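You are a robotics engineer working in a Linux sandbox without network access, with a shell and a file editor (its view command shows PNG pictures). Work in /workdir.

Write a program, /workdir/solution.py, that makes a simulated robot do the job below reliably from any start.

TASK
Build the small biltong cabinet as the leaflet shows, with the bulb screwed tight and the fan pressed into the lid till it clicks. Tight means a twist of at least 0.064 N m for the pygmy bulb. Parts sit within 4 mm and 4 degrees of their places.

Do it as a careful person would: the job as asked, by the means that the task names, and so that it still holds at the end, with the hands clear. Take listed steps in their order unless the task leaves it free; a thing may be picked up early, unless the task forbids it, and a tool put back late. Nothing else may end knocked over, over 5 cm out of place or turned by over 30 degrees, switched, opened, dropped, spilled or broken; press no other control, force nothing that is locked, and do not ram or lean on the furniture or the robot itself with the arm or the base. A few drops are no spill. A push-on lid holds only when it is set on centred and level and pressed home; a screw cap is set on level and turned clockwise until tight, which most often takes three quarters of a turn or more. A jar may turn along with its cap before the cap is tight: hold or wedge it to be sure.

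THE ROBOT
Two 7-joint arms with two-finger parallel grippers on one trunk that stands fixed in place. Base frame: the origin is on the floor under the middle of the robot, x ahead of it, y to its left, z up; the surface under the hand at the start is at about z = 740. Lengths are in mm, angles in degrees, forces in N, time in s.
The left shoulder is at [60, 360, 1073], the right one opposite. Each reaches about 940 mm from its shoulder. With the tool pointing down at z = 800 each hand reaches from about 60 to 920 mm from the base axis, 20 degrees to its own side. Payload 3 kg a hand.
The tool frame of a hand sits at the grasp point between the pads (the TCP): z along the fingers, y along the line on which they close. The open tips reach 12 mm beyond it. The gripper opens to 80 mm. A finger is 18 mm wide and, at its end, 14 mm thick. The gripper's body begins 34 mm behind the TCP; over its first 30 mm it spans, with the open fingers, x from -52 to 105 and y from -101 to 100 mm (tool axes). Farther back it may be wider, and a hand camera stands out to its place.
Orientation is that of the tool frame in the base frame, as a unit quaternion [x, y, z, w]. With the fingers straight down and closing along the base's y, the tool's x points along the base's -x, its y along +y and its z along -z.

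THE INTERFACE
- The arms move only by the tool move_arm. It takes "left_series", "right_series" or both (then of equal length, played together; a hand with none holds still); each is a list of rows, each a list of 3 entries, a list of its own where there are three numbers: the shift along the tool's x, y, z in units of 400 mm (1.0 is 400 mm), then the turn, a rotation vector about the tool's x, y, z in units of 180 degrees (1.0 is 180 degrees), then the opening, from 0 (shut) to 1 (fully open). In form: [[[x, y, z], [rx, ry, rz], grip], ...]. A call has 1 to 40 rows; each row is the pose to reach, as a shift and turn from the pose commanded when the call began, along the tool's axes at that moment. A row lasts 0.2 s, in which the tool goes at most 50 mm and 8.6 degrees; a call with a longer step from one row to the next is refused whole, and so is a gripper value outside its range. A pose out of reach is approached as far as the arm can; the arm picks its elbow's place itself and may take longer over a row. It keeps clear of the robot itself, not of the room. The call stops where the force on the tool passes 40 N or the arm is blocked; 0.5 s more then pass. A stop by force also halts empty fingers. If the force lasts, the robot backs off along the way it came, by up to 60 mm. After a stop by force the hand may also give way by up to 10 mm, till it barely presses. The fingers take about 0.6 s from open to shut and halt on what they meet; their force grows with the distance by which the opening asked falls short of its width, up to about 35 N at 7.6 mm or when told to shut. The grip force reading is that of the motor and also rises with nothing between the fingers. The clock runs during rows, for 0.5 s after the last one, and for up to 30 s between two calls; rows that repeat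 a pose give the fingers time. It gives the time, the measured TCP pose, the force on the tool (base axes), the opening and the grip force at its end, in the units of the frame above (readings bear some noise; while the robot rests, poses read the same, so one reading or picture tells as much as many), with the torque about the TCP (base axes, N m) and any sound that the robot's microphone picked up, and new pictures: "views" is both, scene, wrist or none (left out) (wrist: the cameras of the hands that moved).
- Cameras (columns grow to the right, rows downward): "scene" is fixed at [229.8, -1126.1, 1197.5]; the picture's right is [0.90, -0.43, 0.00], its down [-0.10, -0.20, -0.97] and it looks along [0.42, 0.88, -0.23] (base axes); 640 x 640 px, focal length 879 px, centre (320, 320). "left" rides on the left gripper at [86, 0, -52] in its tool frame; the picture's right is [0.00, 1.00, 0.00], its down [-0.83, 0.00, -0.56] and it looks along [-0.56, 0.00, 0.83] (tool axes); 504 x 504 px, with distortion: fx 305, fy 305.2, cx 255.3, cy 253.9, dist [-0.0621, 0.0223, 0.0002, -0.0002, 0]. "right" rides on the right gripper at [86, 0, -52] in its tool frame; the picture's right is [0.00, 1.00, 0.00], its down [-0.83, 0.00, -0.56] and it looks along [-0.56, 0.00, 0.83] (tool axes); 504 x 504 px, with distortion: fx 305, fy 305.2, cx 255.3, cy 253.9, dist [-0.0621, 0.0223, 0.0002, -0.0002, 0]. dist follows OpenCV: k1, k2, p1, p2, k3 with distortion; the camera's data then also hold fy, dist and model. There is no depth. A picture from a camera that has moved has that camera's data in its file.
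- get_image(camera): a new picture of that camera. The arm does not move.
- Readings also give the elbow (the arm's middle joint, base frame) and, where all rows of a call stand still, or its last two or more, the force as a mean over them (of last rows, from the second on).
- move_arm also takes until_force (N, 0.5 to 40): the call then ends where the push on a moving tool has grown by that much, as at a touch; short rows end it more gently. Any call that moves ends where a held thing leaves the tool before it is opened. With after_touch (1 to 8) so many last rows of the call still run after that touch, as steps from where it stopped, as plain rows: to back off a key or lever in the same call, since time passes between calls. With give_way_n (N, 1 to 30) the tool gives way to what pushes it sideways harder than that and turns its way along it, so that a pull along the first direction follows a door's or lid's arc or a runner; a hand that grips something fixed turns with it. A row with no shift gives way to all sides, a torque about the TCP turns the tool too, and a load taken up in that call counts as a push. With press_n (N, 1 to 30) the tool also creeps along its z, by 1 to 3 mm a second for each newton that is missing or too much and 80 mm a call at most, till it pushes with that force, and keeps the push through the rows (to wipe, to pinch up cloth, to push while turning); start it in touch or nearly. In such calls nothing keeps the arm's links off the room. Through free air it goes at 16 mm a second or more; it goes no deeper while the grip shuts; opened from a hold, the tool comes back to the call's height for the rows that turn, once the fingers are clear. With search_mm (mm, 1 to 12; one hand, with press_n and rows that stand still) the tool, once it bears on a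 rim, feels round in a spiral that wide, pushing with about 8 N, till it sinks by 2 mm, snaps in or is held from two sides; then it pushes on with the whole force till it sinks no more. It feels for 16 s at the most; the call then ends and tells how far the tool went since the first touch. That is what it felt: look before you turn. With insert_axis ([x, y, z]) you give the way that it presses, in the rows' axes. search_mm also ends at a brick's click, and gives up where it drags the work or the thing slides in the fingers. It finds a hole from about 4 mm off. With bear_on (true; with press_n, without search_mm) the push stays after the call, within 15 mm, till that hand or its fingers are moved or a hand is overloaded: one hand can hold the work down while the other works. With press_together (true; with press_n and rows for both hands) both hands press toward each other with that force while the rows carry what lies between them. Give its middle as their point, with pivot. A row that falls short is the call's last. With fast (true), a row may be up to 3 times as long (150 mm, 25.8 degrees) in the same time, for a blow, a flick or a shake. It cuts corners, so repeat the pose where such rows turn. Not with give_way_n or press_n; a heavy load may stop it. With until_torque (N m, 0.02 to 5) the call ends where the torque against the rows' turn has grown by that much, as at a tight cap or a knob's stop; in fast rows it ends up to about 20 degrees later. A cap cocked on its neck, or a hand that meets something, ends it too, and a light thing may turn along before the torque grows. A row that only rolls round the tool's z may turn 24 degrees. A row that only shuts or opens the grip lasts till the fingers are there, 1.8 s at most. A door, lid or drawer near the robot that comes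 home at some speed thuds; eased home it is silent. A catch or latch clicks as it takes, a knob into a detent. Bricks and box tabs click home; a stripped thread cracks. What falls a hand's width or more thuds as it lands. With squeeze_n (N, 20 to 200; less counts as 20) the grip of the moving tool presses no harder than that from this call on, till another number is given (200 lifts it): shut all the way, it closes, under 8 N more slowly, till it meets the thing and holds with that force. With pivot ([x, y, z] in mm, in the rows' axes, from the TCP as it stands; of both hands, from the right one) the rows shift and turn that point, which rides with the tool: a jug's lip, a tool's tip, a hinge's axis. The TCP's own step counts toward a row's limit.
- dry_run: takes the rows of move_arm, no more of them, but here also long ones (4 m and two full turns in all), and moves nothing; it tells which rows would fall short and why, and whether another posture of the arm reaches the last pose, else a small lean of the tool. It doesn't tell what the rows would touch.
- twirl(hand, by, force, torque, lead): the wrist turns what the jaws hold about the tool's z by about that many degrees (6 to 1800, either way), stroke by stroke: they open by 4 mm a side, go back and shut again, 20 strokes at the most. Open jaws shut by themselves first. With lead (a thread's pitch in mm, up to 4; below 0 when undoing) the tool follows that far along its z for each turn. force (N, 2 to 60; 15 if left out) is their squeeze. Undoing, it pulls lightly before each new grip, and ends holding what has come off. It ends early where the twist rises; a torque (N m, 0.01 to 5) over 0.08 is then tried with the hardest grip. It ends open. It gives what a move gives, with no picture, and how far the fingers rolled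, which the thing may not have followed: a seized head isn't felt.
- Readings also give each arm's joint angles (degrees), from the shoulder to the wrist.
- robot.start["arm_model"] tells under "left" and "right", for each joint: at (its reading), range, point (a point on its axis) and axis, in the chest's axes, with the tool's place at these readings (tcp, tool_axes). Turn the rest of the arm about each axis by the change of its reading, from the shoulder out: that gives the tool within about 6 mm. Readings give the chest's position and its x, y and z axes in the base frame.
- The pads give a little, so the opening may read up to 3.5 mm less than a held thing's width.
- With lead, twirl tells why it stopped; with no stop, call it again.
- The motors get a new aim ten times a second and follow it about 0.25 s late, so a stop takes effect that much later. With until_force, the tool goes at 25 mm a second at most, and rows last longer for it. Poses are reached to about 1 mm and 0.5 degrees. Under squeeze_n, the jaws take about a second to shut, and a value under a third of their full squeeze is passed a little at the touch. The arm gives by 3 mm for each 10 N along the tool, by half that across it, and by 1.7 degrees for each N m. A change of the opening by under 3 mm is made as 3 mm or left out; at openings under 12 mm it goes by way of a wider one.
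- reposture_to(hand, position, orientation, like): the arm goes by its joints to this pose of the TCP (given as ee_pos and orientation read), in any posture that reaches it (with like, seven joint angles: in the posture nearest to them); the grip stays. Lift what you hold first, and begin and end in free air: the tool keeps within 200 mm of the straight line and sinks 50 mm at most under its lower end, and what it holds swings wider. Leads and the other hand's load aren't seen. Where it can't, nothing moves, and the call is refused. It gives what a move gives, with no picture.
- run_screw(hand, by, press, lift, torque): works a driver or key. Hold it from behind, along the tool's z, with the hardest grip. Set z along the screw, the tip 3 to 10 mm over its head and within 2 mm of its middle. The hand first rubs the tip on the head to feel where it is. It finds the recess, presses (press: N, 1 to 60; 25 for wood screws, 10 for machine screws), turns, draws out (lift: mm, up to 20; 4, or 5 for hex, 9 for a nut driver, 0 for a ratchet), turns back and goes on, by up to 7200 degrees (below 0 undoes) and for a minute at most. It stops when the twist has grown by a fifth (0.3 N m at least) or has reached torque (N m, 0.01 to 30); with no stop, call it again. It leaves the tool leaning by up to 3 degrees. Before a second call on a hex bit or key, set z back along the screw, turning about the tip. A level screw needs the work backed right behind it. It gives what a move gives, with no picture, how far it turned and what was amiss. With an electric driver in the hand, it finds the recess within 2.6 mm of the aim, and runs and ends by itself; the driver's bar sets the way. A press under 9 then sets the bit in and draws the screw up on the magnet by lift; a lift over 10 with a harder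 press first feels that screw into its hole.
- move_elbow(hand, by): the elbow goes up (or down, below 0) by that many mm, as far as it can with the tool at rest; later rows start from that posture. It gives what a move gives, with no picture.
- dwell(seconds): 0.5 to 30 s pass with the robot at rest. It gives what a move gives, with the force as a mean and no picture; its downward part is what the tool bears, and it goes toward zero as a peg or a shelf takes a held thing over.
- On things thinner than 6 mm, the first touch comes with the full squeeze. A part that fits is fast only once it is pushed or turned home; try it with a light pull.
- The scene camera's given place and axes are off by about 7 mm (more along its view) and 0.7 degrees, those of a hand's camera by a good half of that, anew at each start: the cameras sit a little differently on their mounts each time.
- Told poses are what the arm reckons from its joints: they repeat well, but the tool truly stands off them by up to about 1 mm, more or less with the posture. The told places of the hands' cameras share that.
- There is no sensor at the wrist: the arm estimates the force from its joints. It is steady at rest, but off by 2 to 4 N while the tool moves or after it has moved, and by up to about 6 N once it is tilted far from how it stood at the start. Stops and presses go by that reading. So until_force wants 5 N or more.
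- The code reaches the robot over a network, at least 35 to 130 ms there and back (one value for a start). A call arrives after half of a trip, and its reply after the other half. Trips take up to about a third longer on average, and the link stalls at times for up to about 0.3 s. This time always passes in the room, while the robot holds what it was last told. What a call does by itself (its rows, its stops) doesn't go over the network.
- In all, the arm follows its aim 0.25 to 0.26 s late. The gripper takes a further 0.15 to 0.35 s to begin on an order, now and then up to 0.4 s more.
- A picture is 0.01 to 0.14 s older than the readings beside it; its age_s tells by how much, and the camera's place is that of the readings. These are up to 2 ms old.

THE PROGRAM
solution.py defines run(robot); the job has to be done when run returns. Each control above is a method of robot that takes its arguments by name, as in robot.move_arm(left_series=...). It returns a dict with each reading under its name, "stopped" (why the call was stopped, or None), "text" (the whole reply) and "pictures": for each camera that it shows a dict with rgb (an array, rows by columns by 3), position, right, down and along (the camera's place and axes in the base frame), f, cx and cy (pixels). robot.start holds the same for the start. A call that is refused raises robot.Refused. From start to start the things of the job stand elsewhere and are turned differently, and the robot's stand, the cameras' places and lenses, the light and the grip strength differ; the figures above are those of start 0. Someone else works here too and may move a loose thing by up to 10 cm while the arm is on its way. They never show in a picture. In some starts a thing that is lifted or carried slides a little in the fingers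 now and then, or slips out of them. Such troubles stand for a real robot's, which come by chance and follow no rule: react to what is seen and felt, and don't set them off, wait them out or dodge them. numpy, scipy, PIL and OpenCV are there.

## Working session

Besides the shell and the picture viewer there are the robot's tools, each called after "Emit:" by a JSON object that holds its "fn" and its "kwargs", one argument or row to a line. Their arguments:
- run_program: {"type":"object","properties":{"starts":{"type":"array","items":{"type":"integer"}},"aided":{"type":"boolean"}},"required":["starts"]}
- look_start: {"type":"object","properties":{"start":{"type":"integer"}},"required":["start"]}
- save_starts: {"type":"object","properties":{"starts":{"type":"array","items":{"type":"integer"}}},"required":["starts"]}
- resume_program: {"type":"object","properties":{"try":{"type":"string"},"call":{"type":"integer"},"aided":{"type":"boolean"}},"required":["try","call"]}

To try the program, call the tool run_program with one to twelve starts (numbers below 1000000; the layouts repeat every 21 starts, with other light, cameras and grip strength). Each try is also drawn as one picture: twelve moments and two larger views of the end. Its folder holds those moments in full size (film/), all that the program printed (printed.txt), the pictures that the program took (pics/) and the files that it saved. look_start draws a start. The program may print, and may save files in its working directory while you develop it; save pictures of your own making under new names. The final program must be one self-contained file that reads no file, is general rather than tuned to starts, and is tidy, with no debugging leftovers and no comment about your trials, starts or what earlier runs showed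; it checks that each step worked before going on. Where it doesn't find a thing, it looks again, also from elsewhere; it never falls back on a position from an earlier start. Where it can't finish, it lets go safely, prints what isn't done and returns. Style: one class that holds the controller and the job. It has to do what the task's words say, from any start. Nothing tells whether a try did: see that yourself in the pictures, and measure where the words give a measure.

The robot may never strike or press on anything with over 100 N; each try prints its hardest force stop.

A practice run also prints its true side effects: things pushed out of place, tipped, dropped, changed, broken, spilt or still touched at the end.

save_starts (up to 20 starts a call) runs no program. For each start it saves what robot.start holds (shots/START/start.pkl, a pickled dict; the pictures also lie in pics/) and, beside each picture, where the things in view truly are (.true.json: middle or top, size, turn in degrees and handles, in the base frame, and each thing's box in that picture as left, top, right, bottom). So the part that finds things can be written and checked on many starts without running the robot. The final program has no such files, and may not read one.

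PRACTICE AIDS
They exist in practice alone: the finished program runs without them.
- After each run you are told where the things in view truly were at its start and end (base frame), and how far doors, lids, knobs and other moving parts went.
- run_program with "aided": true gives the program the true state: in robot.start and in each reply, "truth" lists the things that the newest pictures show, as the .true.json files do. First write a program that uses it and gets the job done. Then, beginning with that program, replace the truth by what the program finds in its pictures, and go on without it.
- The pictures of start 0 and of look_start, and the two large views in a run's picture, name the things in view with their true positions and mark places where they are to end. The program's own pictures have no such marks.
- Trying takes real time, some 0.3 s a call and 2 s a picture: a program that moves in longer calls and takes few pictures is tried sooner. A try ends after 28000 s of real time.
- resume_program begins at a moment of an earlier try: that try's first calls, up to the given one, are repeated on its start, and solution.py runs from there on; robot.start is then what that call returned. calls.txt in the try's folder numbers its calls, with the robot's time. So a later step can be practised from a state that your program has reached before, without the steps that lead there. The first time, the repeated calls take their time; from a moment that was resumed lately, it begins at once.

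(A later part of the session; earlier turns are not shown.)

```bash
cd /workdir && dev/mk.sh final && tail -5 solution.py && grep -c harness solution.py; cat dev/mk.sh; cat dev/harness.py | head -150
```

```text
1706 solution.py
        self.withdraw()


def run(robot):
    CabinetBuilder(robot).build()
0
#!/bin/bash
cd /workdir; cat src/[1-5]_*.py > solution.py
[ "$1" = final ] || cat dev/harness.py >> solution.py
python3 -m py_compile solution.py && wc -l solution.py


# ---------------- dev harness
import pickle, time, traceback, sys, builtins
np.set_printoptions(precision=1, suppress=True, linewidth=220)
NAMES={'cabinet base':'base','pygmy bulb':'bulb','slotted drip shield':'shield','grooved post':'post','notched end panel':'end panel','clear wide panel':'clear panel','hanging rod':'rod','cabinet lid':'lid','blue fan':'fan'}
def log(*a): builtins.print(*a,file=open('log.txt','a'))
def print(*a):
    log(*a)
    if not str(a[0]).startswith('Setback'): builtins.print(*a)
DROP={}; UPTO=99; TMAX=3000; RNG=np.random.default_rng()
RANGE={'base':230,'bulb':300,'shield':400,'fan':260,'post':400,'end panel':720,'clear panel':800,'rod':560,'lid':680}
class Spy:
    def __init__(s, r): s.r=r; s.start=r.start; s.Refused=r.Refused; s.n=0; s.truth=None; s.t=0; s.B=None; s.inhand=None; s.fuse=None; s.verbose=0; s.dry=0
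    def __getattr__(s, k):
        def f(**kw):
            if k=='dry_run':
                rep=s.r.dry_run(**kw); s.n+=1; s.dry+=1; return rep
            L=s.B and s.B.load; cut=False
            if L and k=='move_arm' and s.fuse is not None and L.hand+'_series' in kw:
                rows=kw[L.hand+'_series']; P=np.array([[0,0,0]]+[r[0] for r in rows])*400; d=np.cumsum(norm(np.diff(P,axis=0),axis=1))
                if d[-1]<s.fuse: s.fuse-=d[-1]
                else:
                    i=max(0,int(np.argmax(d>=s.fuse))-1); rows=(rows+[rows[-1]]*3)[:min(40,i+4)]; s.fuse=None; cut=True
                    kw=dict(kw); kw[L.hand+'_series']=[[a,b,min(1,(L.part.jaws[0]+10)/80) if j>=i else g] for j,(a,b,g) in enumerate(rows)]
            rep=getattr(s.r,k)(**kw); s.n+=1; s.t=rep.get('t',s.t)
            if cut: rep=dict(rep,stopped='(rig) the held thing left the tool')
            if k=='get_image': s.truth=rep.get('truth')
            else:
                h='left' if 'left_series' in kw or kw.get('hand')=='left' else 'right'
                if rep.get('heard'): log(f'   [{s.n}] t={s.t:.0f} HEARD',rep['heard'])
                if rep['stopped'] and 'as much as was asked' not in rep['stopped'] and 'twist' not in rep['stopped']: log(f'   [{s.n}] t={s.t:.0f} STOP',rep['stopped'][:120],rep[h+'_ee_pos'],rep[h+'_gripper_width'],rep[h+'_joint angles'] if 'blocked' in rep['stopped'] else '')
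                if kw.get('press_n',0) and len(kw[h+'_series'])>3: log('   drag',s.B.tool[h][:3,3],'->',rep[h+'_ee_pos'],rep[h+'_ft_force'],s.B.split(h,s.B.tool[h])[3:])
                if k=='twirl': log('   twirl',rep.get('fingers rolled'),rep[h+'_ee_pos'],(rep['stopped'] or '')[-30:])
                s.last=rep
                if k=='reposture_to': log(f'   [{s.n}] REPOSTURE',s.B.joints[h],'->',rep[h+'_joint angles'])
                if (k=='move_arm' and not rep['stopped'] and norm((s.B.tool[h]@np.r_[np.array(kw[h+'_series'][-1][0])*400,1])[:3]-rep[h+'_ee_pos'])>4 and not kw.get('press_n')): log(f'   [{s.n}] SHORT',k,rep[h+'_ee_pos'],rep[h+'_joint angles'],rep['text'][:s.verbose].replace('\n',' '))
            L=s.B and s.B.load
            if L and k!='get_image' and 'left the tool' in str(rep['stopped']):
                s.r.dwell(seconds=1); s.n+=1
                for cam in('scene',L.hand):
                    r2=s.r.get_image(camera=cam); s.n+=1
                    cv2.imwrite(f'drop{s.n}_{cam}.png',r2['pictures'][cam]['rgb'][:,:,::-1])
                    log('   FELL',L.part.name,'from',L.origin is not None and L.origin[:3,3],'bottom',s.B.load_pose()[2,3].round(),[(t['centre'],t['tilt']) for t in r2.get('truth',[]) if NAMES.get(t['name'])==L.part.name and all(norm(s.B.centre(p,P)-t['centre'])>15 for p,P in s.B.things() if p is L.part)],cam)
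            elif L and rep.get('truth') and k!='get_image':
                T=s.B.frame(rep[L.hand+'_ee_pos'],Rotation.from_quat(rep[L.hand+'_orientation']).as_rotvec(degrees=True))
                tr=[t for t in rep['truth'] if NAMES.get(t['name'])==L.part.name]
                if tr:
                    t=min(tr,key=lambda t:norm(s.B.centre(L.part,T@L.held)-t['centre'])); c=s.B.apply(inv(T),t['centre'])
                    if not hasattr(L,'c'): L.c=c
                    if norm(c-L.c)>3: log(f"   [{s.n}] t={s.t:.0f} DRIFT {L.part.name}",c-L.c,'tilt',t['tilt'],'at',t['centre'],'tcp',T[:3,3],'w',rep[L.hand+'_gripper_width']); L.c=c
            return rep
        return f
class Dev(CabinetBuilder):
    nv=0; late=False
    def look(s, hand):
        if s.robot.t>TMAX and not s.late: s.late=True; raise LookupError('OUT OF TEST TIME')
        v=super().look(hand); s.nv+=1; v.id=s.nv; v.truth=s.robot.truth
        cv2.imwrite(f'v{v.id:03d}.png', v.rgb.astype(np.uint8)[:,:,::-1])
        pickle.dump(dict({k:x for k,x in vars(v).items() if k not in('rgb','chroma')},grey=s.grey[hand],mount_error=dict(s.mount_error),width=dict(s.width),loose=[(p.name,P) for p,P in s.loose],built=[(p.name,P) for p,P in s.built],cabinet=s.cabinet,load=s.load and dict(vars(s.load),part=s.load.part.name),call=s.robot.n,mounts=s.mounts,greys=s.grey,opening=s.opening,racks=[(next(p.name for p in s.parts.values() if p.rack is r),P) for r,P in s.racks],lost=s.lost),open(f'v{v.id:03d}.pkl','wb'))
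        return v
    def vs(s, view, part, pose):
        n={'post top':'post'}.get(part.name,part.name)
        tr=[t for t in view.truth or [] if NAMES.get(t['name'])==n]
        if not tr: return ''
        zc={'base':28.5,'lid':16,'shield':38.5}.get(n,part.box[2,3]); c=s.apply(pose,(0,0,zc))
        t=min(tr,key=lambda t:norm(c-t['centre']))
        return f"err {c-t['centre']} tilt {t['tilt']}"+(f" dyaw {s.wrapped(s.yaw_of(pose)-t['yaw'],90):.1f}" if part.symmetry else '')
    def fit(s, views, part, pose, spread, pivot=None, slack=3):
        P,q=super().fit(views,part,pose,spread,pivot,slack); view=views[-1]
        who=sys._getframe(1).f_code.co_name
        if who=='attune': log('   pads q%.2f'%q,(P-pose)[:3,3]); return P,q
        if who=='fit_resting': who=sys._getframe(2).f_code.co_name
        pv=pose if pivot is None else pivot; d=inv(pv)@P@inv(pose)@pv
        pickle.dump((view.id,who,part.name,pose,spread,pivot,P,q),open('fits.pkl','ab'))
        if who=='see_load': s.qs.append(round(q,2))
        elif who not in('scan','search','<listcomp>','see_loose','search_fallen','fit_free','<genexpr>'): log(f'   v{view.id} {who} {part.name} q{q:.2f} at {P[:3,3]} d {d[:3,3]} {s.turn_of(d)}',s.vs(view,part,P))
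        return P,q
    def see_load(s, view):
        s.qs=[]; L=s.load; h=L.held
        try: return super().see_load(view)
        finally: d=inv(L.pivot)@L.held@inv(h)@L.pivot; log(f'   v{view.id} see_load {L.part.name} q',*s.qs,f'd {d[:3,3]} {s.turn_of(d)}',s.vs(view,L.part,view.tool@L.held))
    def see_loose(s, view, part, pose):
        P,q=super().see_loose(view,part,pose); log(f'   v{view.id} see_loose {part.name} q{q:.2f} at {P[:3,3]} d {(P-pose)[:3,3]} {s.turn_of(inv(pose)@P)}',s.vs(view,part,P)); return P,q
    def scan(s, views, parts):
        n=len(s.loose); super().scan(views,parts); log(f'   v{s.nv} scan:',*[f'{p.name}({P[0,3]:.0f},{P[1,3]:.0f},{P[2,3]:.0f})' for p,P in s.loose[n:]])
    def choose_grasp(s, part, pose, *a):
        w=super().choose_grasp(part,pose,*a)
        if w: st=s.split(w.hand,pose@w.tool); log(f'   grasp {part.name} {w.hand} {st} cost {w.cost:.0f} over {s.overreach(w.hand,pose@w.tool):.0f} dry {s.robot.dry}',*(['REGRIP',inv(w.held)[:3,3],s.split('left',inv(w.held))[3:5]] if w.spare else []))
        else: log('   no grasp',part.name,pose[:3,3])
        return w
    def sink(s, seat, height, force, step=1.5):
        h=super().sink(seat,height,force,step)
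        if step<4 or h: log(f'   sink to {height:.1f} F{force}: {s.height_over(seat):.1f}',h,(inv(seat)@s.load_pose())[:2,3],s.robot.last[s.load.hand+'_ft_force'])
        return h
    def set_jaws(s, hand, opening, **k):
        super().set_jaws(hand,opening,**k); log(f'   [{s.robot.n}] t={s.robot.t:.0f} jaws {opening} -> {s.width[hand]}',s.tool[hand][:3,3])
    def line_up(s, seat):
        n=s.robot.n; super().line_up(seat); d=inv(seat)@s.load_pose(); log(f'   lined up in {s.robot.n-n}',d[:3,3].round(2).tolist(),s.turn_of(d).round(2).tolist())
    def calibrate(s, hand):
        super().calibrate(hand); m=s.mount_error[hand]; log('   mount',hand,m[:3,3].round(2).tolist(),s.turn_of(m).round(2).tolist(),'cab',s.cabinet[:3,3],round(s.yaw_of(s.cabinet),2))
    def tell(s, part, P): return f'({s.centre(part,P).round().astype(int)}|{np.degrees(np.arccos(np.clip(P[2,2],-1,1))):.0f})'.replace(' ',',')
    def search_fallen(s, views, part, floor):
        t0=time.time(); H=super().search_fallen(views,part,floor); s.lastview=views[-1]
        log(f'   v{s.nv} search_fallen {part.name} {time.time()-t0:.0f}s',*[f'{q:.2f}{s.tell(part,P)}' for P,q in sorted(H,key=lambda h:-h[1])[:4]],'truth',{(*t['centre'],t['tilt']) for v in views for t in v.truth or [] if NAMES.get(t['name'])==part.name and t['tilt']>3}); return H
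    def fit_free(s, views, part, pose):
        P,q=super().fit_free(views,part,pose); s.qs=getattr(s,'qs',[])+[round(q,2)]; s.lastview=views[-1]; return P,q
    def confirm(s, part, guess):
        s.qs=[]; r=super().confirm(part,guess); log(f'   v{s.nv} confirm {s.tell(part,guess)} q',*s.qs,r[0]>min(part.sure+0.06,0.58),s.tell(part,r[1]),s.vs(s.lastview,part,r[1])); return r
    def slide_out(s, part, pose):
        r=super().slide_out(part,pose); log(f'   [{s.robot.n}] t={s.robot.t:.0f} slid',s.tell(part,pose),'->',s.tell(part,s.lost[part.name]),r); return r
    def square_up(s):
        log('   SQUARE'); super().square_up()
    def lower_to(s, place):
        L=s.load; log(f'   lower_to {L.part.name} {s.tell(L.part,place)} tool',s.split(L.hand,place@inv(L.held)).round()); return super().lower_to(place)
    def pick(s, way, pose):
        n=way.part.name; s.robot.fuse=None
        if RNG.random()<DROP.get(n,0)*(1 if s.fresh else 0.0): s.robot.fuse=RNG.uniform(10,RANGE[n]+250*(n=='fan' and len(s.built)>10)); log('   FUSE',n,round(s.robot.fuse))
        r=super().pick(way,pose); s.fresh=s.fresh and not r
        if not r: log('   pick failed')
        return r
    def engages(s, seat): s.robot.fuse=None; return super().engages(seat)
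    def install(s, part, place):
        if len(s.built)>=UPTO: raise LookupError('END OF TEST')
        return super().install(part,place)
    def attempt(s, action, *a):
        s.fresh=True
        log(f'== [{s.robot.n}] t={s.robot.t:.0f} real={time.time()-T0:.0f}',action.__name__,a and getattr(a[0],'name',a[0]),'J',*[np.round(j[:3]).astype(int) for j in s.joints.values()])
        return super().attempt(action,*a)
def run(robot):
    global T0; T0=time.time()
    try:
        R=Spy(robot); R.B=Dev(R); R.B.build()
    except Exception: print(traceback.format_exc()[-600:])
def A(x):
    if isinstance(x,tuple): return np.array(x[1])
    if isinstance(x,dict): return {k:A(v) for k,v in x.items()}
    if isinstance(x,list): return [A(v) for v in x]
    return x
def restore(robot):
    global T0; T0=time.time(); R=Spy(robot); st=dict(robot.start)
    if not st.get('pictures') or len(st['pictures'])<3: st['pictures']={h:robot.get_image(camera=h)['pictures'][h] for h in SHOULDER}
    R.start=st; B=R.B=Dev(R)
    if 'STATE' in globals():
        d=A(STATE); B.mount_error=d['mount_error']; B.grey={h:np.float32(g) for h,g in d['greys'].items()}; B.mounts=d['mounts']; B.cabinet=d['cabinet']; B.opening=d['opening']
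        B.loose=[(B.parts[n],P) for n,P in d['loose']]; B.built=[(B.parts[n],P) for n,P in d['built']]
        B.load=d['load'] and SimpleNamespace(**dict(d['load'],part=B.parts[d['load']['part']]))
        if hasattr(B,'racks'): B.racks=[(B.parts[n].rack,P) for n,P in d['racks']] if d['racks'] else [(p.rack,P) for p,P in B.loose if p.rest]+[(B.parts['post'].rack,B.frame((x,y,746))) for x in (738,802) for y in (353,417)]; B.lost=d.get('lost') or {}
    return B
```

Emit:
{"fn": "run_program", "kwargs": {
  "starts": [147]
}}

```text
start 147: the program ran to its end; ended at 1798 s after 841 calls; force stops 0; side effects: none; picture: runs/053_start147/film.png
truly, at the start (base frame, mm): cabinet base middle [822.0, 193.0, 768.0], turned -79.0 degrees; grooved post middle [738.0, 417.0, 843.0], turned -90.0 degrees; grooved post middle [738.0, 353.0, 843.0], turned -90.0 degrees; grooved post middle [802.0, 417.0, 843.0], turned -90.0 degrees; grooved post middle [802.0, 353.0, 843.0], turned -90.0 degrees; clear wide panel middle [810.0, 555.0, 832.0], turned -90.0 degrees; notched end panel middle [690.0, 555.0, 832.0], turned -90.0 degrees; clear wide panel middle [870.0, 555.0, 832.0], turned -90.0 degrees; notched end panel middle [750.0, 555.0, 832.0], turned -90.0 degrees; hanging rod middle [660.0, -150.0, 764.0], turned -90.0 degrees; hanging rod middle [694.0, -150.0, 764.0], turned -90.0 degrees; hanging rod middle [730.0, -150.0, 764.0], turned -90.0 degrees; slotted drip shield middle [867.0, 5.0, 778.0], turned -105.0 degrees; cabinet lid middle [883.0, -187.0, 756.0], turned -95.0 degrees; pygmy bulb middle [670.0, 15.0, 771.0], turned -90.0 degrees; blue fan middle [746.0, -2.0, 756.0], turned -81.0 degrees
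truly, at the end (base frame, mm): cabinet base middle [587.0, 170.0, 768.0], turned -85.0 degrees; grooved post middle [654.0, 89.0, 848.0], turned -85.0 degrees; grooved post middle [535.0, 78.0, 848.0], turned -85.0 degrees; grooved post middle [520.0, 250.0, 847.0], turned -85.0 degrees; grooved post middle [883.0, 284.0, 750.0], turned 118.0 degrees; clear wide panel middle [527.0, 166.0, 859.0], turned 95.0 degrees; notched end panel middle [595.0, 83.0, 859.0], turned 5.0 degrees; clear wide panel middle [705.0, 208.0, 766.0], turned -76.0 degrees; notched end panel middle [587.0, 383.0, 742.0], turned -180.0 degrees; hanging rod middle [660.0, -150.0, 764.0], turned -90.0 degrees; hanging rod middle [694.0, -150.0, 764.0], turned -90.0 degrees; hanging rod middle [730.0, -150.0, 764.0], turned -90.0 degrees; slotted drip shield middle [576.0, 169.0, 817.0], turned -107.0 degrees; cabinet lid middle [883.0, -187.0, 756.0], turned -95.0 degrees; blue fan middle [560.0, -149.0, 756.0], turned -91.0 degrees; clear lamp glass middle [650.0, 810.0, 785.0], turned -90.0 degrees
Setback: the end panel slipped out of the fingers.
Setback: the clear panel slipped out of the fingers.
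Setback: the clear panel doesn't sit right.
Setback: the clear panel is not where it was put.
Stopped, as the clear panel can't be reached. Not done: clear panel, rod, rod, rod, lid, fan.
```

View /workdir/runs/053_start147/film.png

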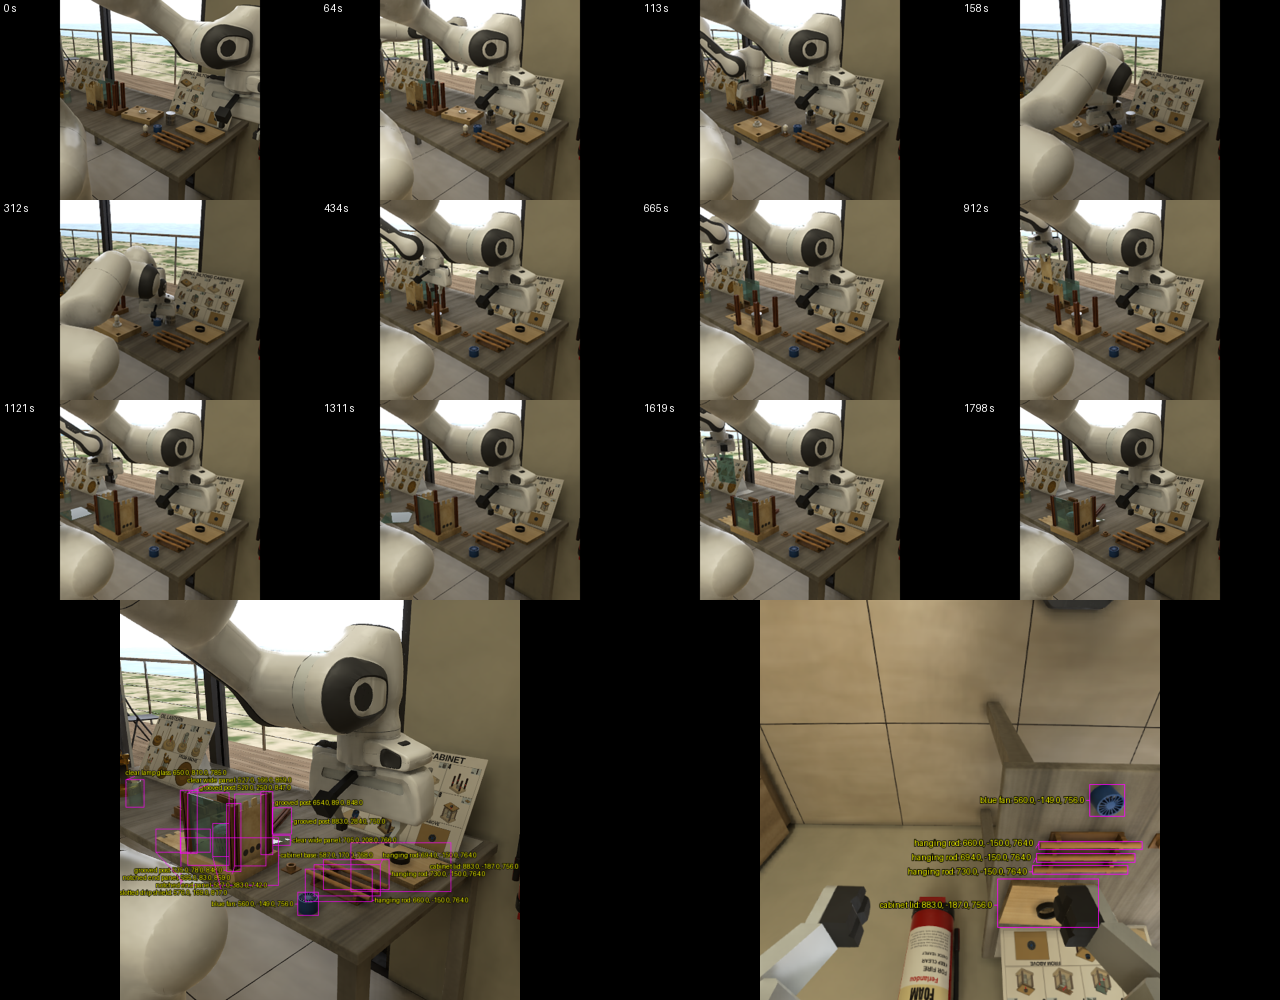

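```bash
cd /workdir; ls runs/053_start147 runs/053_start147/film; ls runs/053_start147/pics | wc -l; cat runs/053_start147/printed.txt; head -c 1500 runs/053_start147/calls.txt; grep -n -i "stop\|left the\|heard" runs/053_start147/calls.txt | head -60
```

```text
runs/053_start147:
calls.txt
film
film.png
pics
printed.txt
solution.py

runs/053_start147/film:
00_0s.png
01_64s.png
02_113s.png
03_158s.png
04_312s.png
05_434s.png
06_665s.png
07_912s.png
08_1121s.png
09_1311s.png
10_1619s.png
11_1798s.png
306
Setback: the end panel slipped out of the fingers.
Setback: the clear panel slipped out of the fingers.
Setback: the clear panel doesn't sit right.
Setback: the clear panel is not where it was put.
Stopped, as the clear panel can't be reached. Not done: clear panel, rod, rod, rod, lid, fan.
1 2.0 s move_arm
2 3.4 s move_arm
3 6.6 s move_arm
4 8.0 s move_arm
5 8.1 s get_image
6 10.2 s move_arm
7 10.2 s get_image
8 12.2 s move_arm
9 13.6 s move_arm
10 13.7 s get_image
11 15.1 s move_arm
12 18.5 s move_arm
13 21.9 s move_arm
14 23.3 s move_arm
15 23.3 s get_image
16 25.2 s move_arm
17 25.3 s get_image
18 56.7 s move_arm
19 59.7 s move_arm
20 63.5 s move_arm
21 65.3 s move_arm
22 65.4 s get_image
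23 70.0 s move_arm
24 71.8 s move_arm
25 71.9 s get_image
26 73.7 s move_arm
27 75.3 s move_arm
28 79.8 s move_arm
29 79.9 s get_image
30 81.4 s move_arm
31 83.4 s move_arm
32 86.3 s move_arm
33 87.9 s move_arm
34 89.5 s move_arm
35 91.1 s move_arm
36 92.7 s move_arm
37 94.1 s move_arm
38 95.7 s move_arm
39 95.7 s get_image
40 97.2 s move_arm
41 97.3 s get_image
42 99.1 s move_arm
43 99.2 s get_image
44 102.6 s move_arm
45 102.7 s get_image
46 104.8 s move_arm
47 104.9 s get_image
48 106.9 s move_arm
49 107.0 s get_image
50 109.8 s move_arm
51 109.9 s get_image
52 112.9 s move_arm
53 112.9 s get_image
54 115.3 s move_arm
55 118.9 s move_arm
56 122.7 s move_arm
57 124.3 s move_arm
58 124.4 s get_image
59 125.9 s move_arm
60 126.0 s get_image
61 128.0 s move_arm
62 128.1 s get_image
63 131.5 s move_arm
64 131.6 s get_image
65 133.8 s move_arm
66 133.8 s get_image
67 135.8 s move_arm
68 135.9 s get_image
69 138.7 s move_arm
70 138.8 s get_image
71 141.8 s move_arm
72 141.9 s get_image
73 144.0 s move_arm
74 147.8 s move_arm
75 149.8 s move_arm
76 149.9 s get_image
77 151.3 s m
```

```bash
cd /workdir && ls runs/053_start147/pics | grep png | tr '\n' ' '; grep get_image runs/053_start147/calls.txt | awk '{printf "%s:%s ", $1,$2}'; cat runs/053_start147/pics/$(ls runs/053_start147/pics | grep json | sed -n 60p)
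```

```text
000_left.png 000_right.png 000_scene.png 006_left.png 008_left.png 012_left.png 018_right.png 021_right.png 028_left.png 032_left.png 037_left.png 050_left.png 052_left.png 055_left.png 057_left.png 060_left.png 062_left.png 064_left.png 067_left.png 073_right.png 076_right.png 078_right.png 080_right.png 083_right.png 085_right.png 087_right.png 090_right.png 095_right.png 108_right.png 125_right.png 129_right.png 132_right.png 140_right.png 151_right.png 155_right.png 169_right.png 177_right.png 184_left.png 195_left.png 206_left.png 210_left.png 219_left.png 228_left.png 232_left.png 242_left.png 252_left.png 256_left.png 260_left.png 269_left.png 278_left.png 282_left.png 296_left.png 301_left.png 306_left.png 311_left.png 316_left.png 320_left.png 330_left.png 336_left.png 340_left.png 344_left.png 349_left.png 353_left.png 364_left.png 370_left.png 374_left.png 378_left.png 383_left.png 387_left.png 401_left.png 406_left.png 410_left.png 415_left.png 419_left.png 424_left.png 439_left.png 444_left.png 452_left.png 461_left.png 467_left.png 473_left.png 476_left.png 485_left.png 491_left.png 495_left.png 501_left.png 505_left.png 514_left.png 520_left.png 524_left.png 531_left.png 535_left.png 544_left.png 550_left.png 555_left.png 560_left.png 564_left.png 568_left.png 572_left.png 584_left.png 588_left.png 592_left.png 597_left.png 601_left.png 605_left.png 619_left.png 623_left.png 627_left.png 632_left.png 636_left.png 640_left.png 651_left.png 656_left.png 663_left.png 669_left.png 676_left.png 685_left.png 696_left.png 703_left.png 709_left.png 714_left.png 721_left.png 725_left.png 727_left.png 734_left.png 737_left.png 739_left.png 742_left.png 754_left.png 757_left.png 765_left.png 771_left.png 777_left.png 781_left.png 785_left.png 793_left.png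 804_left.png 811_left.png 820_left.png 829_left.png 843_left.png 851_left.png 857_left.png 863_left.png 869_left.png 872_left.png 874_left.png 877_left.png 881_left.png 885_left.png 889_left.png 893_left.png 897_left.png 5:8.1 7:10.2 10:13.7 15:23.3 17:25.3 22:65.4 25:71.9 29:79.9 39:95.7 41:97.3 43:99.2 45:102.7 47:104.9 49:107.0 51:109.9 53:112.9 58:124.4 60:126.0 62:128.1 64:131.6 66:133.8 68:135.9 70:138.8 72:141.9 76:149.9 87:169.1 100:296.7 104:303.4 107:308.1 114:320.4 124:341.9 127:347.1 140:367.4 148:380.6 154:394.7 164:415.7 174:433.8 178:439.8 186:457.6 195:474.1 199:480.0 208:498.9 217:515.4 221:521.0 225:526.0 233:541.0 242:557.7 246:564.1 259:588.6 264:595.5 268:601.2 273:627.1 277:632.8 281:638.5 291:659.0 296:666.6 300:672.2 304:698.7 308:705.0 312:710.8 323:734.5 328:741.5 332:747.2 336:771.1 340:777.6 344:784.1 358:815.0 362:820.6 366:826.3 371:851.1 375:857.6 379:863.9 394:881.4 399:895.6 407:908.4 415:925.1 421:935.4 427:951.4 430:956.7 438:973.6 444:984.2 448:990.9 454:1007.0 457:1012.0 466:1033.5 472:1045.5 476:1052.3 482:1068.3 486:1076.5 495:1098.8 501:1108.4 506:1115.7 510:1121.4 514:1144.8 518:1150.8 522:1156.9 533:1181.1 537:1186.8 541:1192.5 546:1217.0 550:1223.1 554:1229.2 567:1256.4 571:1262.1 575:1267.8 580:1291.0 584:1297.1 588:1303.2 598:1321.0 603:1335.2 610:1345.7 616:1358.0 623:1370.1 631:1382.3 642:1402.5 649:1414.5 655:1427.3 660:1436.0 667:1452.0 670:1458.0 672:1462.5 679:1474.6 682:1480.4 684:1484.9 687:1487.9 699:1519.2 702:1523.7 709:1535.2 715:1548.3 721:1557.3 725:1564.7 729:1571.5 737:1583.8 748:1603.7 755:1615.4 763:1630.5 772:1646.2 786:1672.7 794:1686.1 800:1698.9 805:1707.5 811:1724.2 814:1730.0 816:1734.5 819:1737.8 823:1743.5 827:1749.1 831:1774.6 835:1780.3 839:1786.2 {"position": [608.9, 204.6, 1050.8], "right": [-0.9536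, 0.301, -0.0029], "down": [0.2478, 0.7905, 0.56], "along": [0.171, 0.5333, -0.8285], "f": 305.0, "cx": 255.3, "cy": 253.9, "fy": 305.2, "dist": [-0.0621, 0.0223, 0.0002, -0.0002, 0], "model": "radial", "age_s": 0.02}
```

```bash
cd /workdir && cat > dev/sheet.py <<'E'
import sys,glob,cv2,numpy as np
run,size,cols=sys.argv[1],int(sys.argv[2]),int(sys.argv[3]); ims=[]
for n in sys.argv[4:]:
    f=glob.glob(f'/workdir/runs/{run}/pics/{int(n):03d}_*.png')[0]
    im=cv2.resize(cv2.imread(f),(size,size),interpolation=cv2.INTER_AREA); cv2.putText(im,n,(4,16),0,0.55,(0,255,255),1); ims.append(im)
while len(ims)%cols: ims.append(np.zeros_like(ims[0]))
cv2.imwrite('/tmp/m.png',np.vstack([np.hstack(ims[i:i+cols]) for i in range(0,len(ims),cols)]))
E
python3 dev/sheet.py 053_start147 300 5 282 296 301 306 311 316 320 330 336 340 344 349 353 364 370 374 378 383 387 401
```

```text
(no output)
```

View /tmp/m.png

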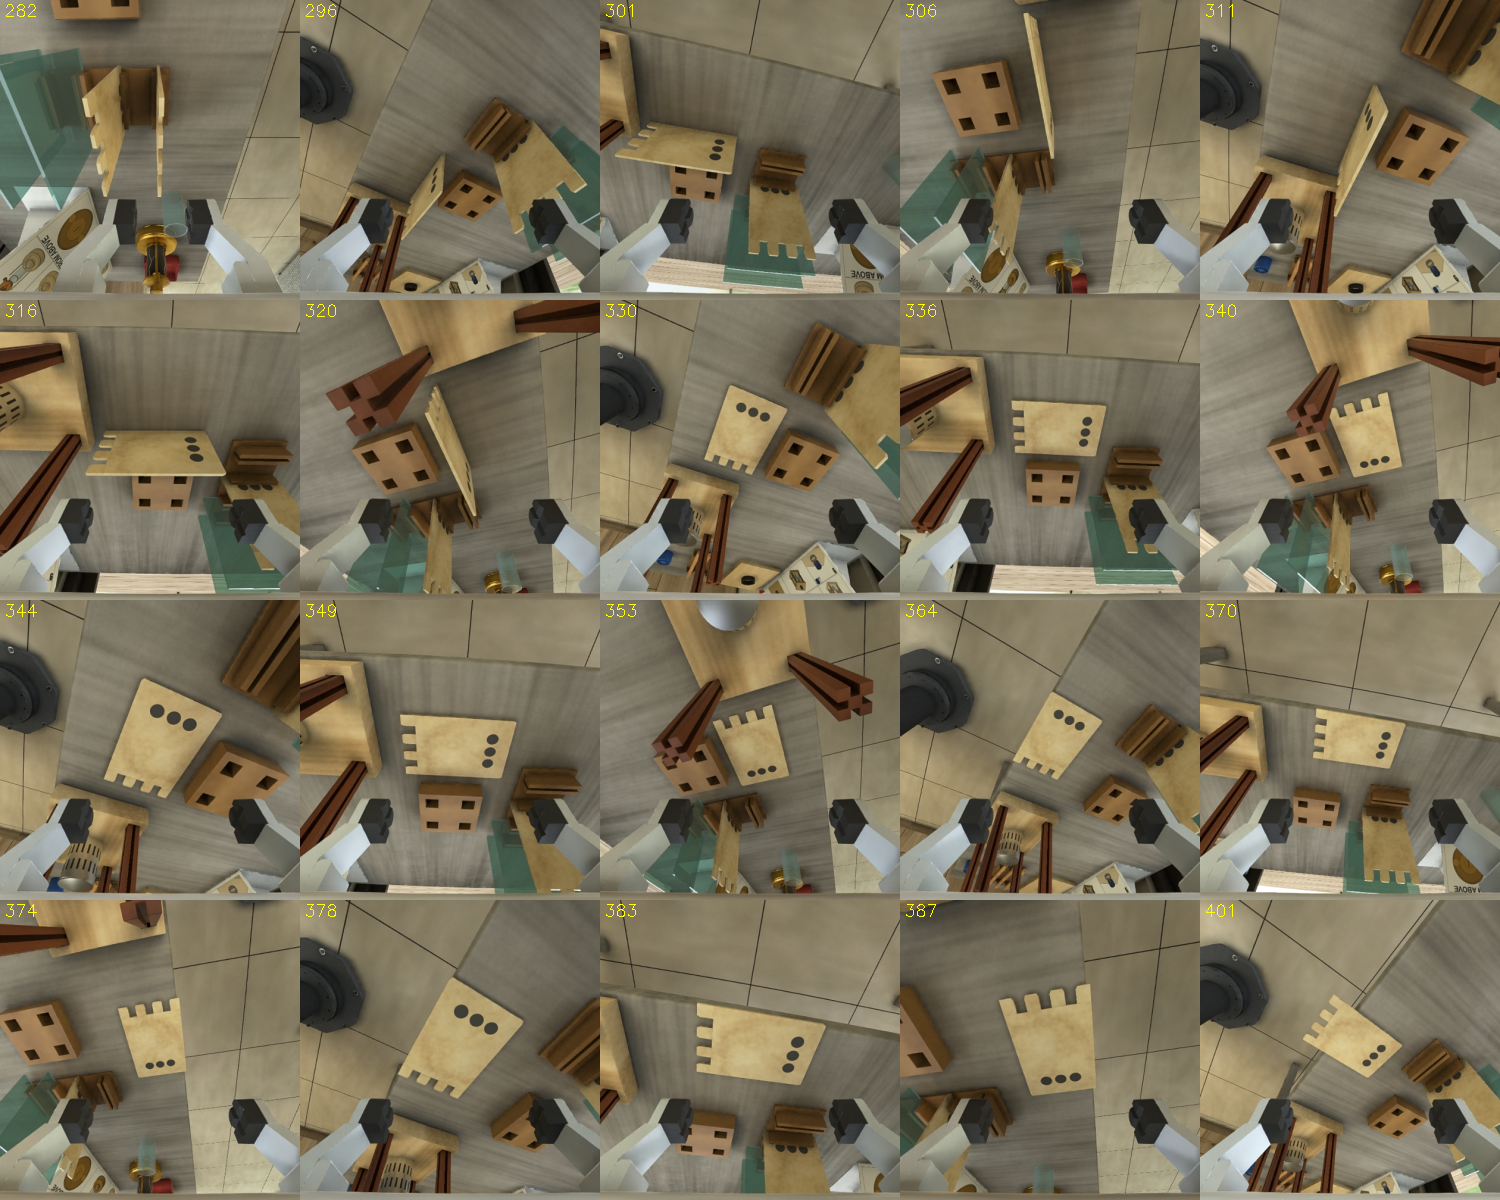

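```bash
cd /workdir && python3 dev/sheet.py 053_start147 300 5 419 424 439 444 452 461 467 473 476 485 491 495 501 505 514 520 524 531 535 544; cp /tmp/m.png /tmp/m1.png; python3 dev/sheet.py 053_start147 300 5 550 555 560 564 568 572 584 588 592 597 601 605 619 623 627 632 636 640 651 656; cp /tmp/m.png /tmp/m2.png
```

```text
(no output)
```

View /tmp/m1.png

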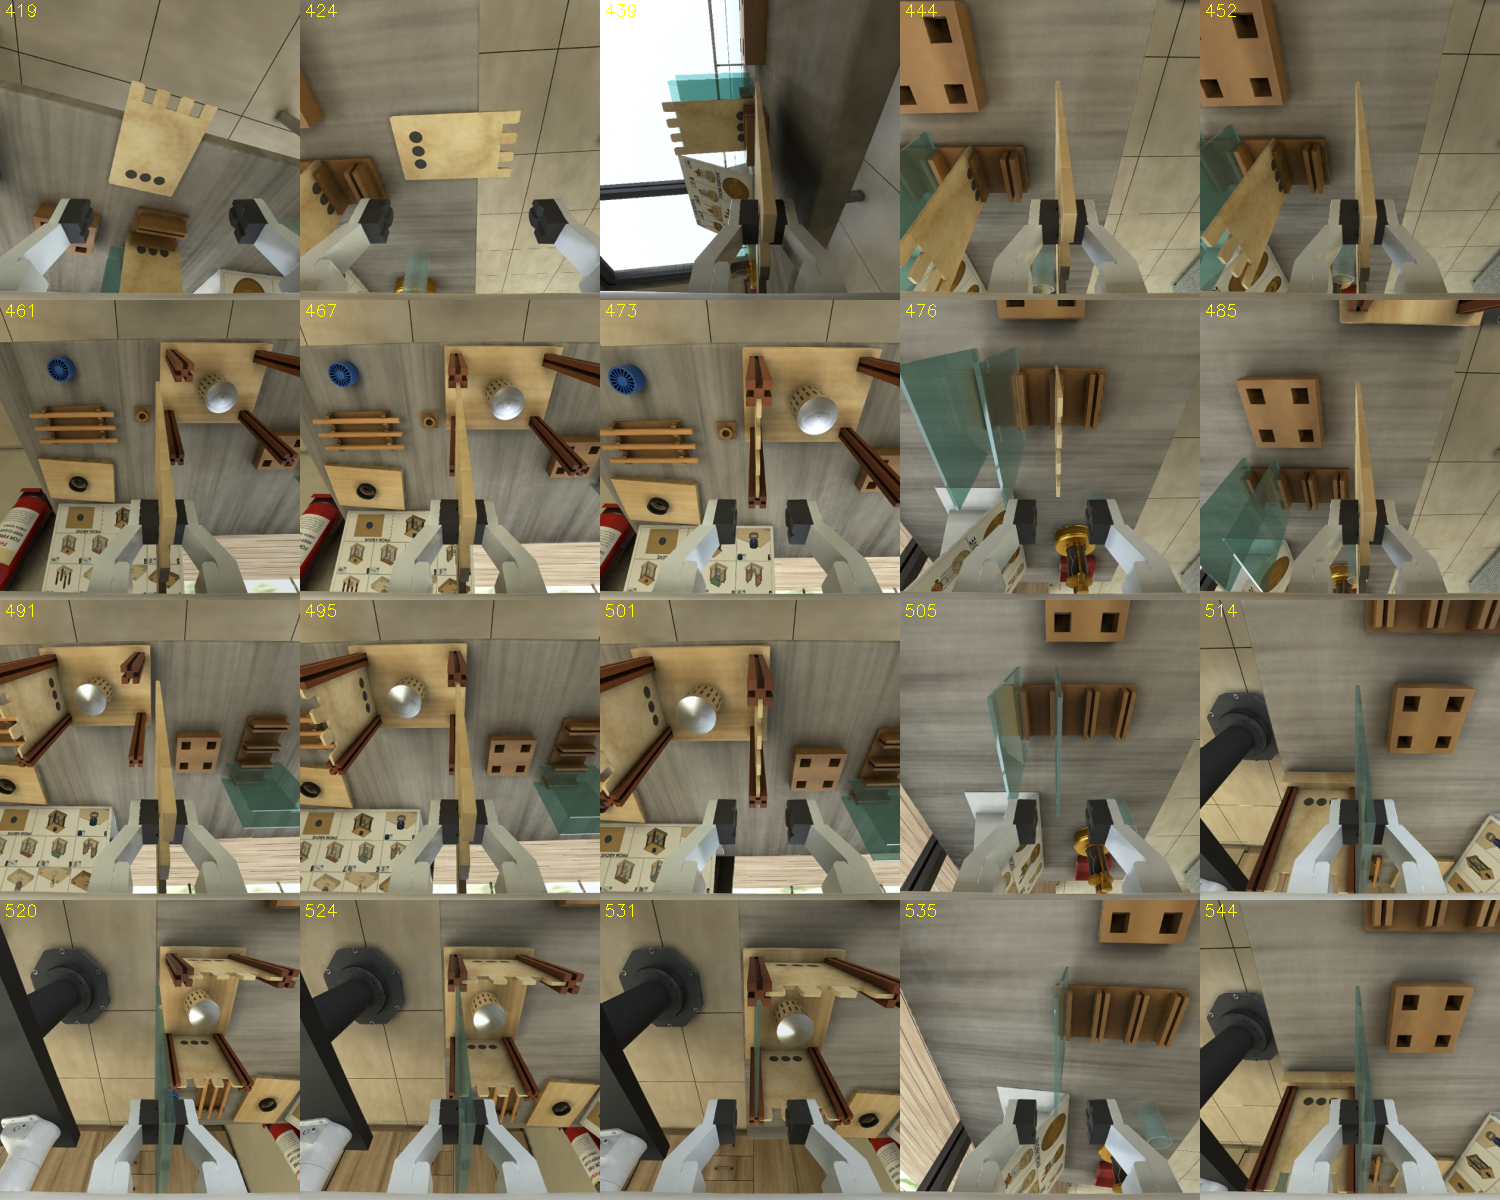

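View /tmp/m2.png

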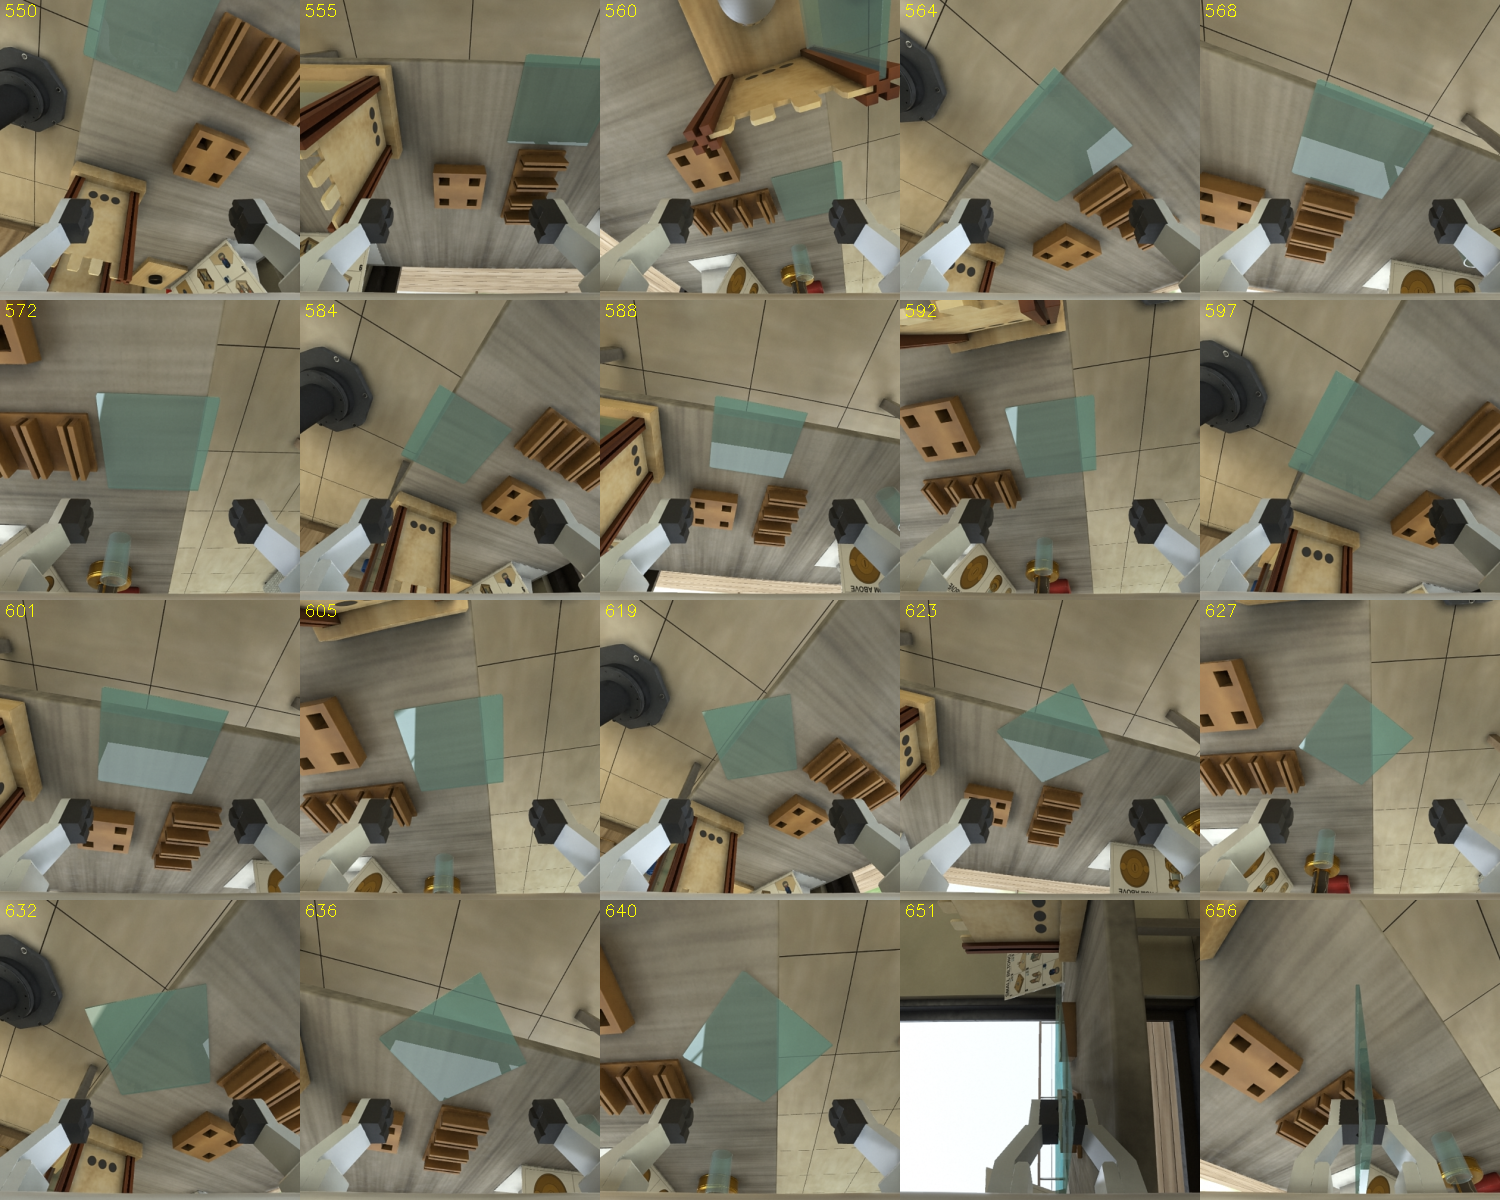

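```bash
cd /workdir && python3 dev/sheet.py 053_start147 300 5 663 669 676 685 696 703 709 714 721 725 727 734 737 739 742 754 757 765 771 777; cp /tmp/m.png /tmp/m1.png; python3 dev/sheet.py 053_start147 300 5 781 785 793 804 811 820 829 843 851 857 863 869 872 874 877 881 885 889 893 897; cp /tmp/m.png /tmp/m2.png
```

```text
(no output)
```

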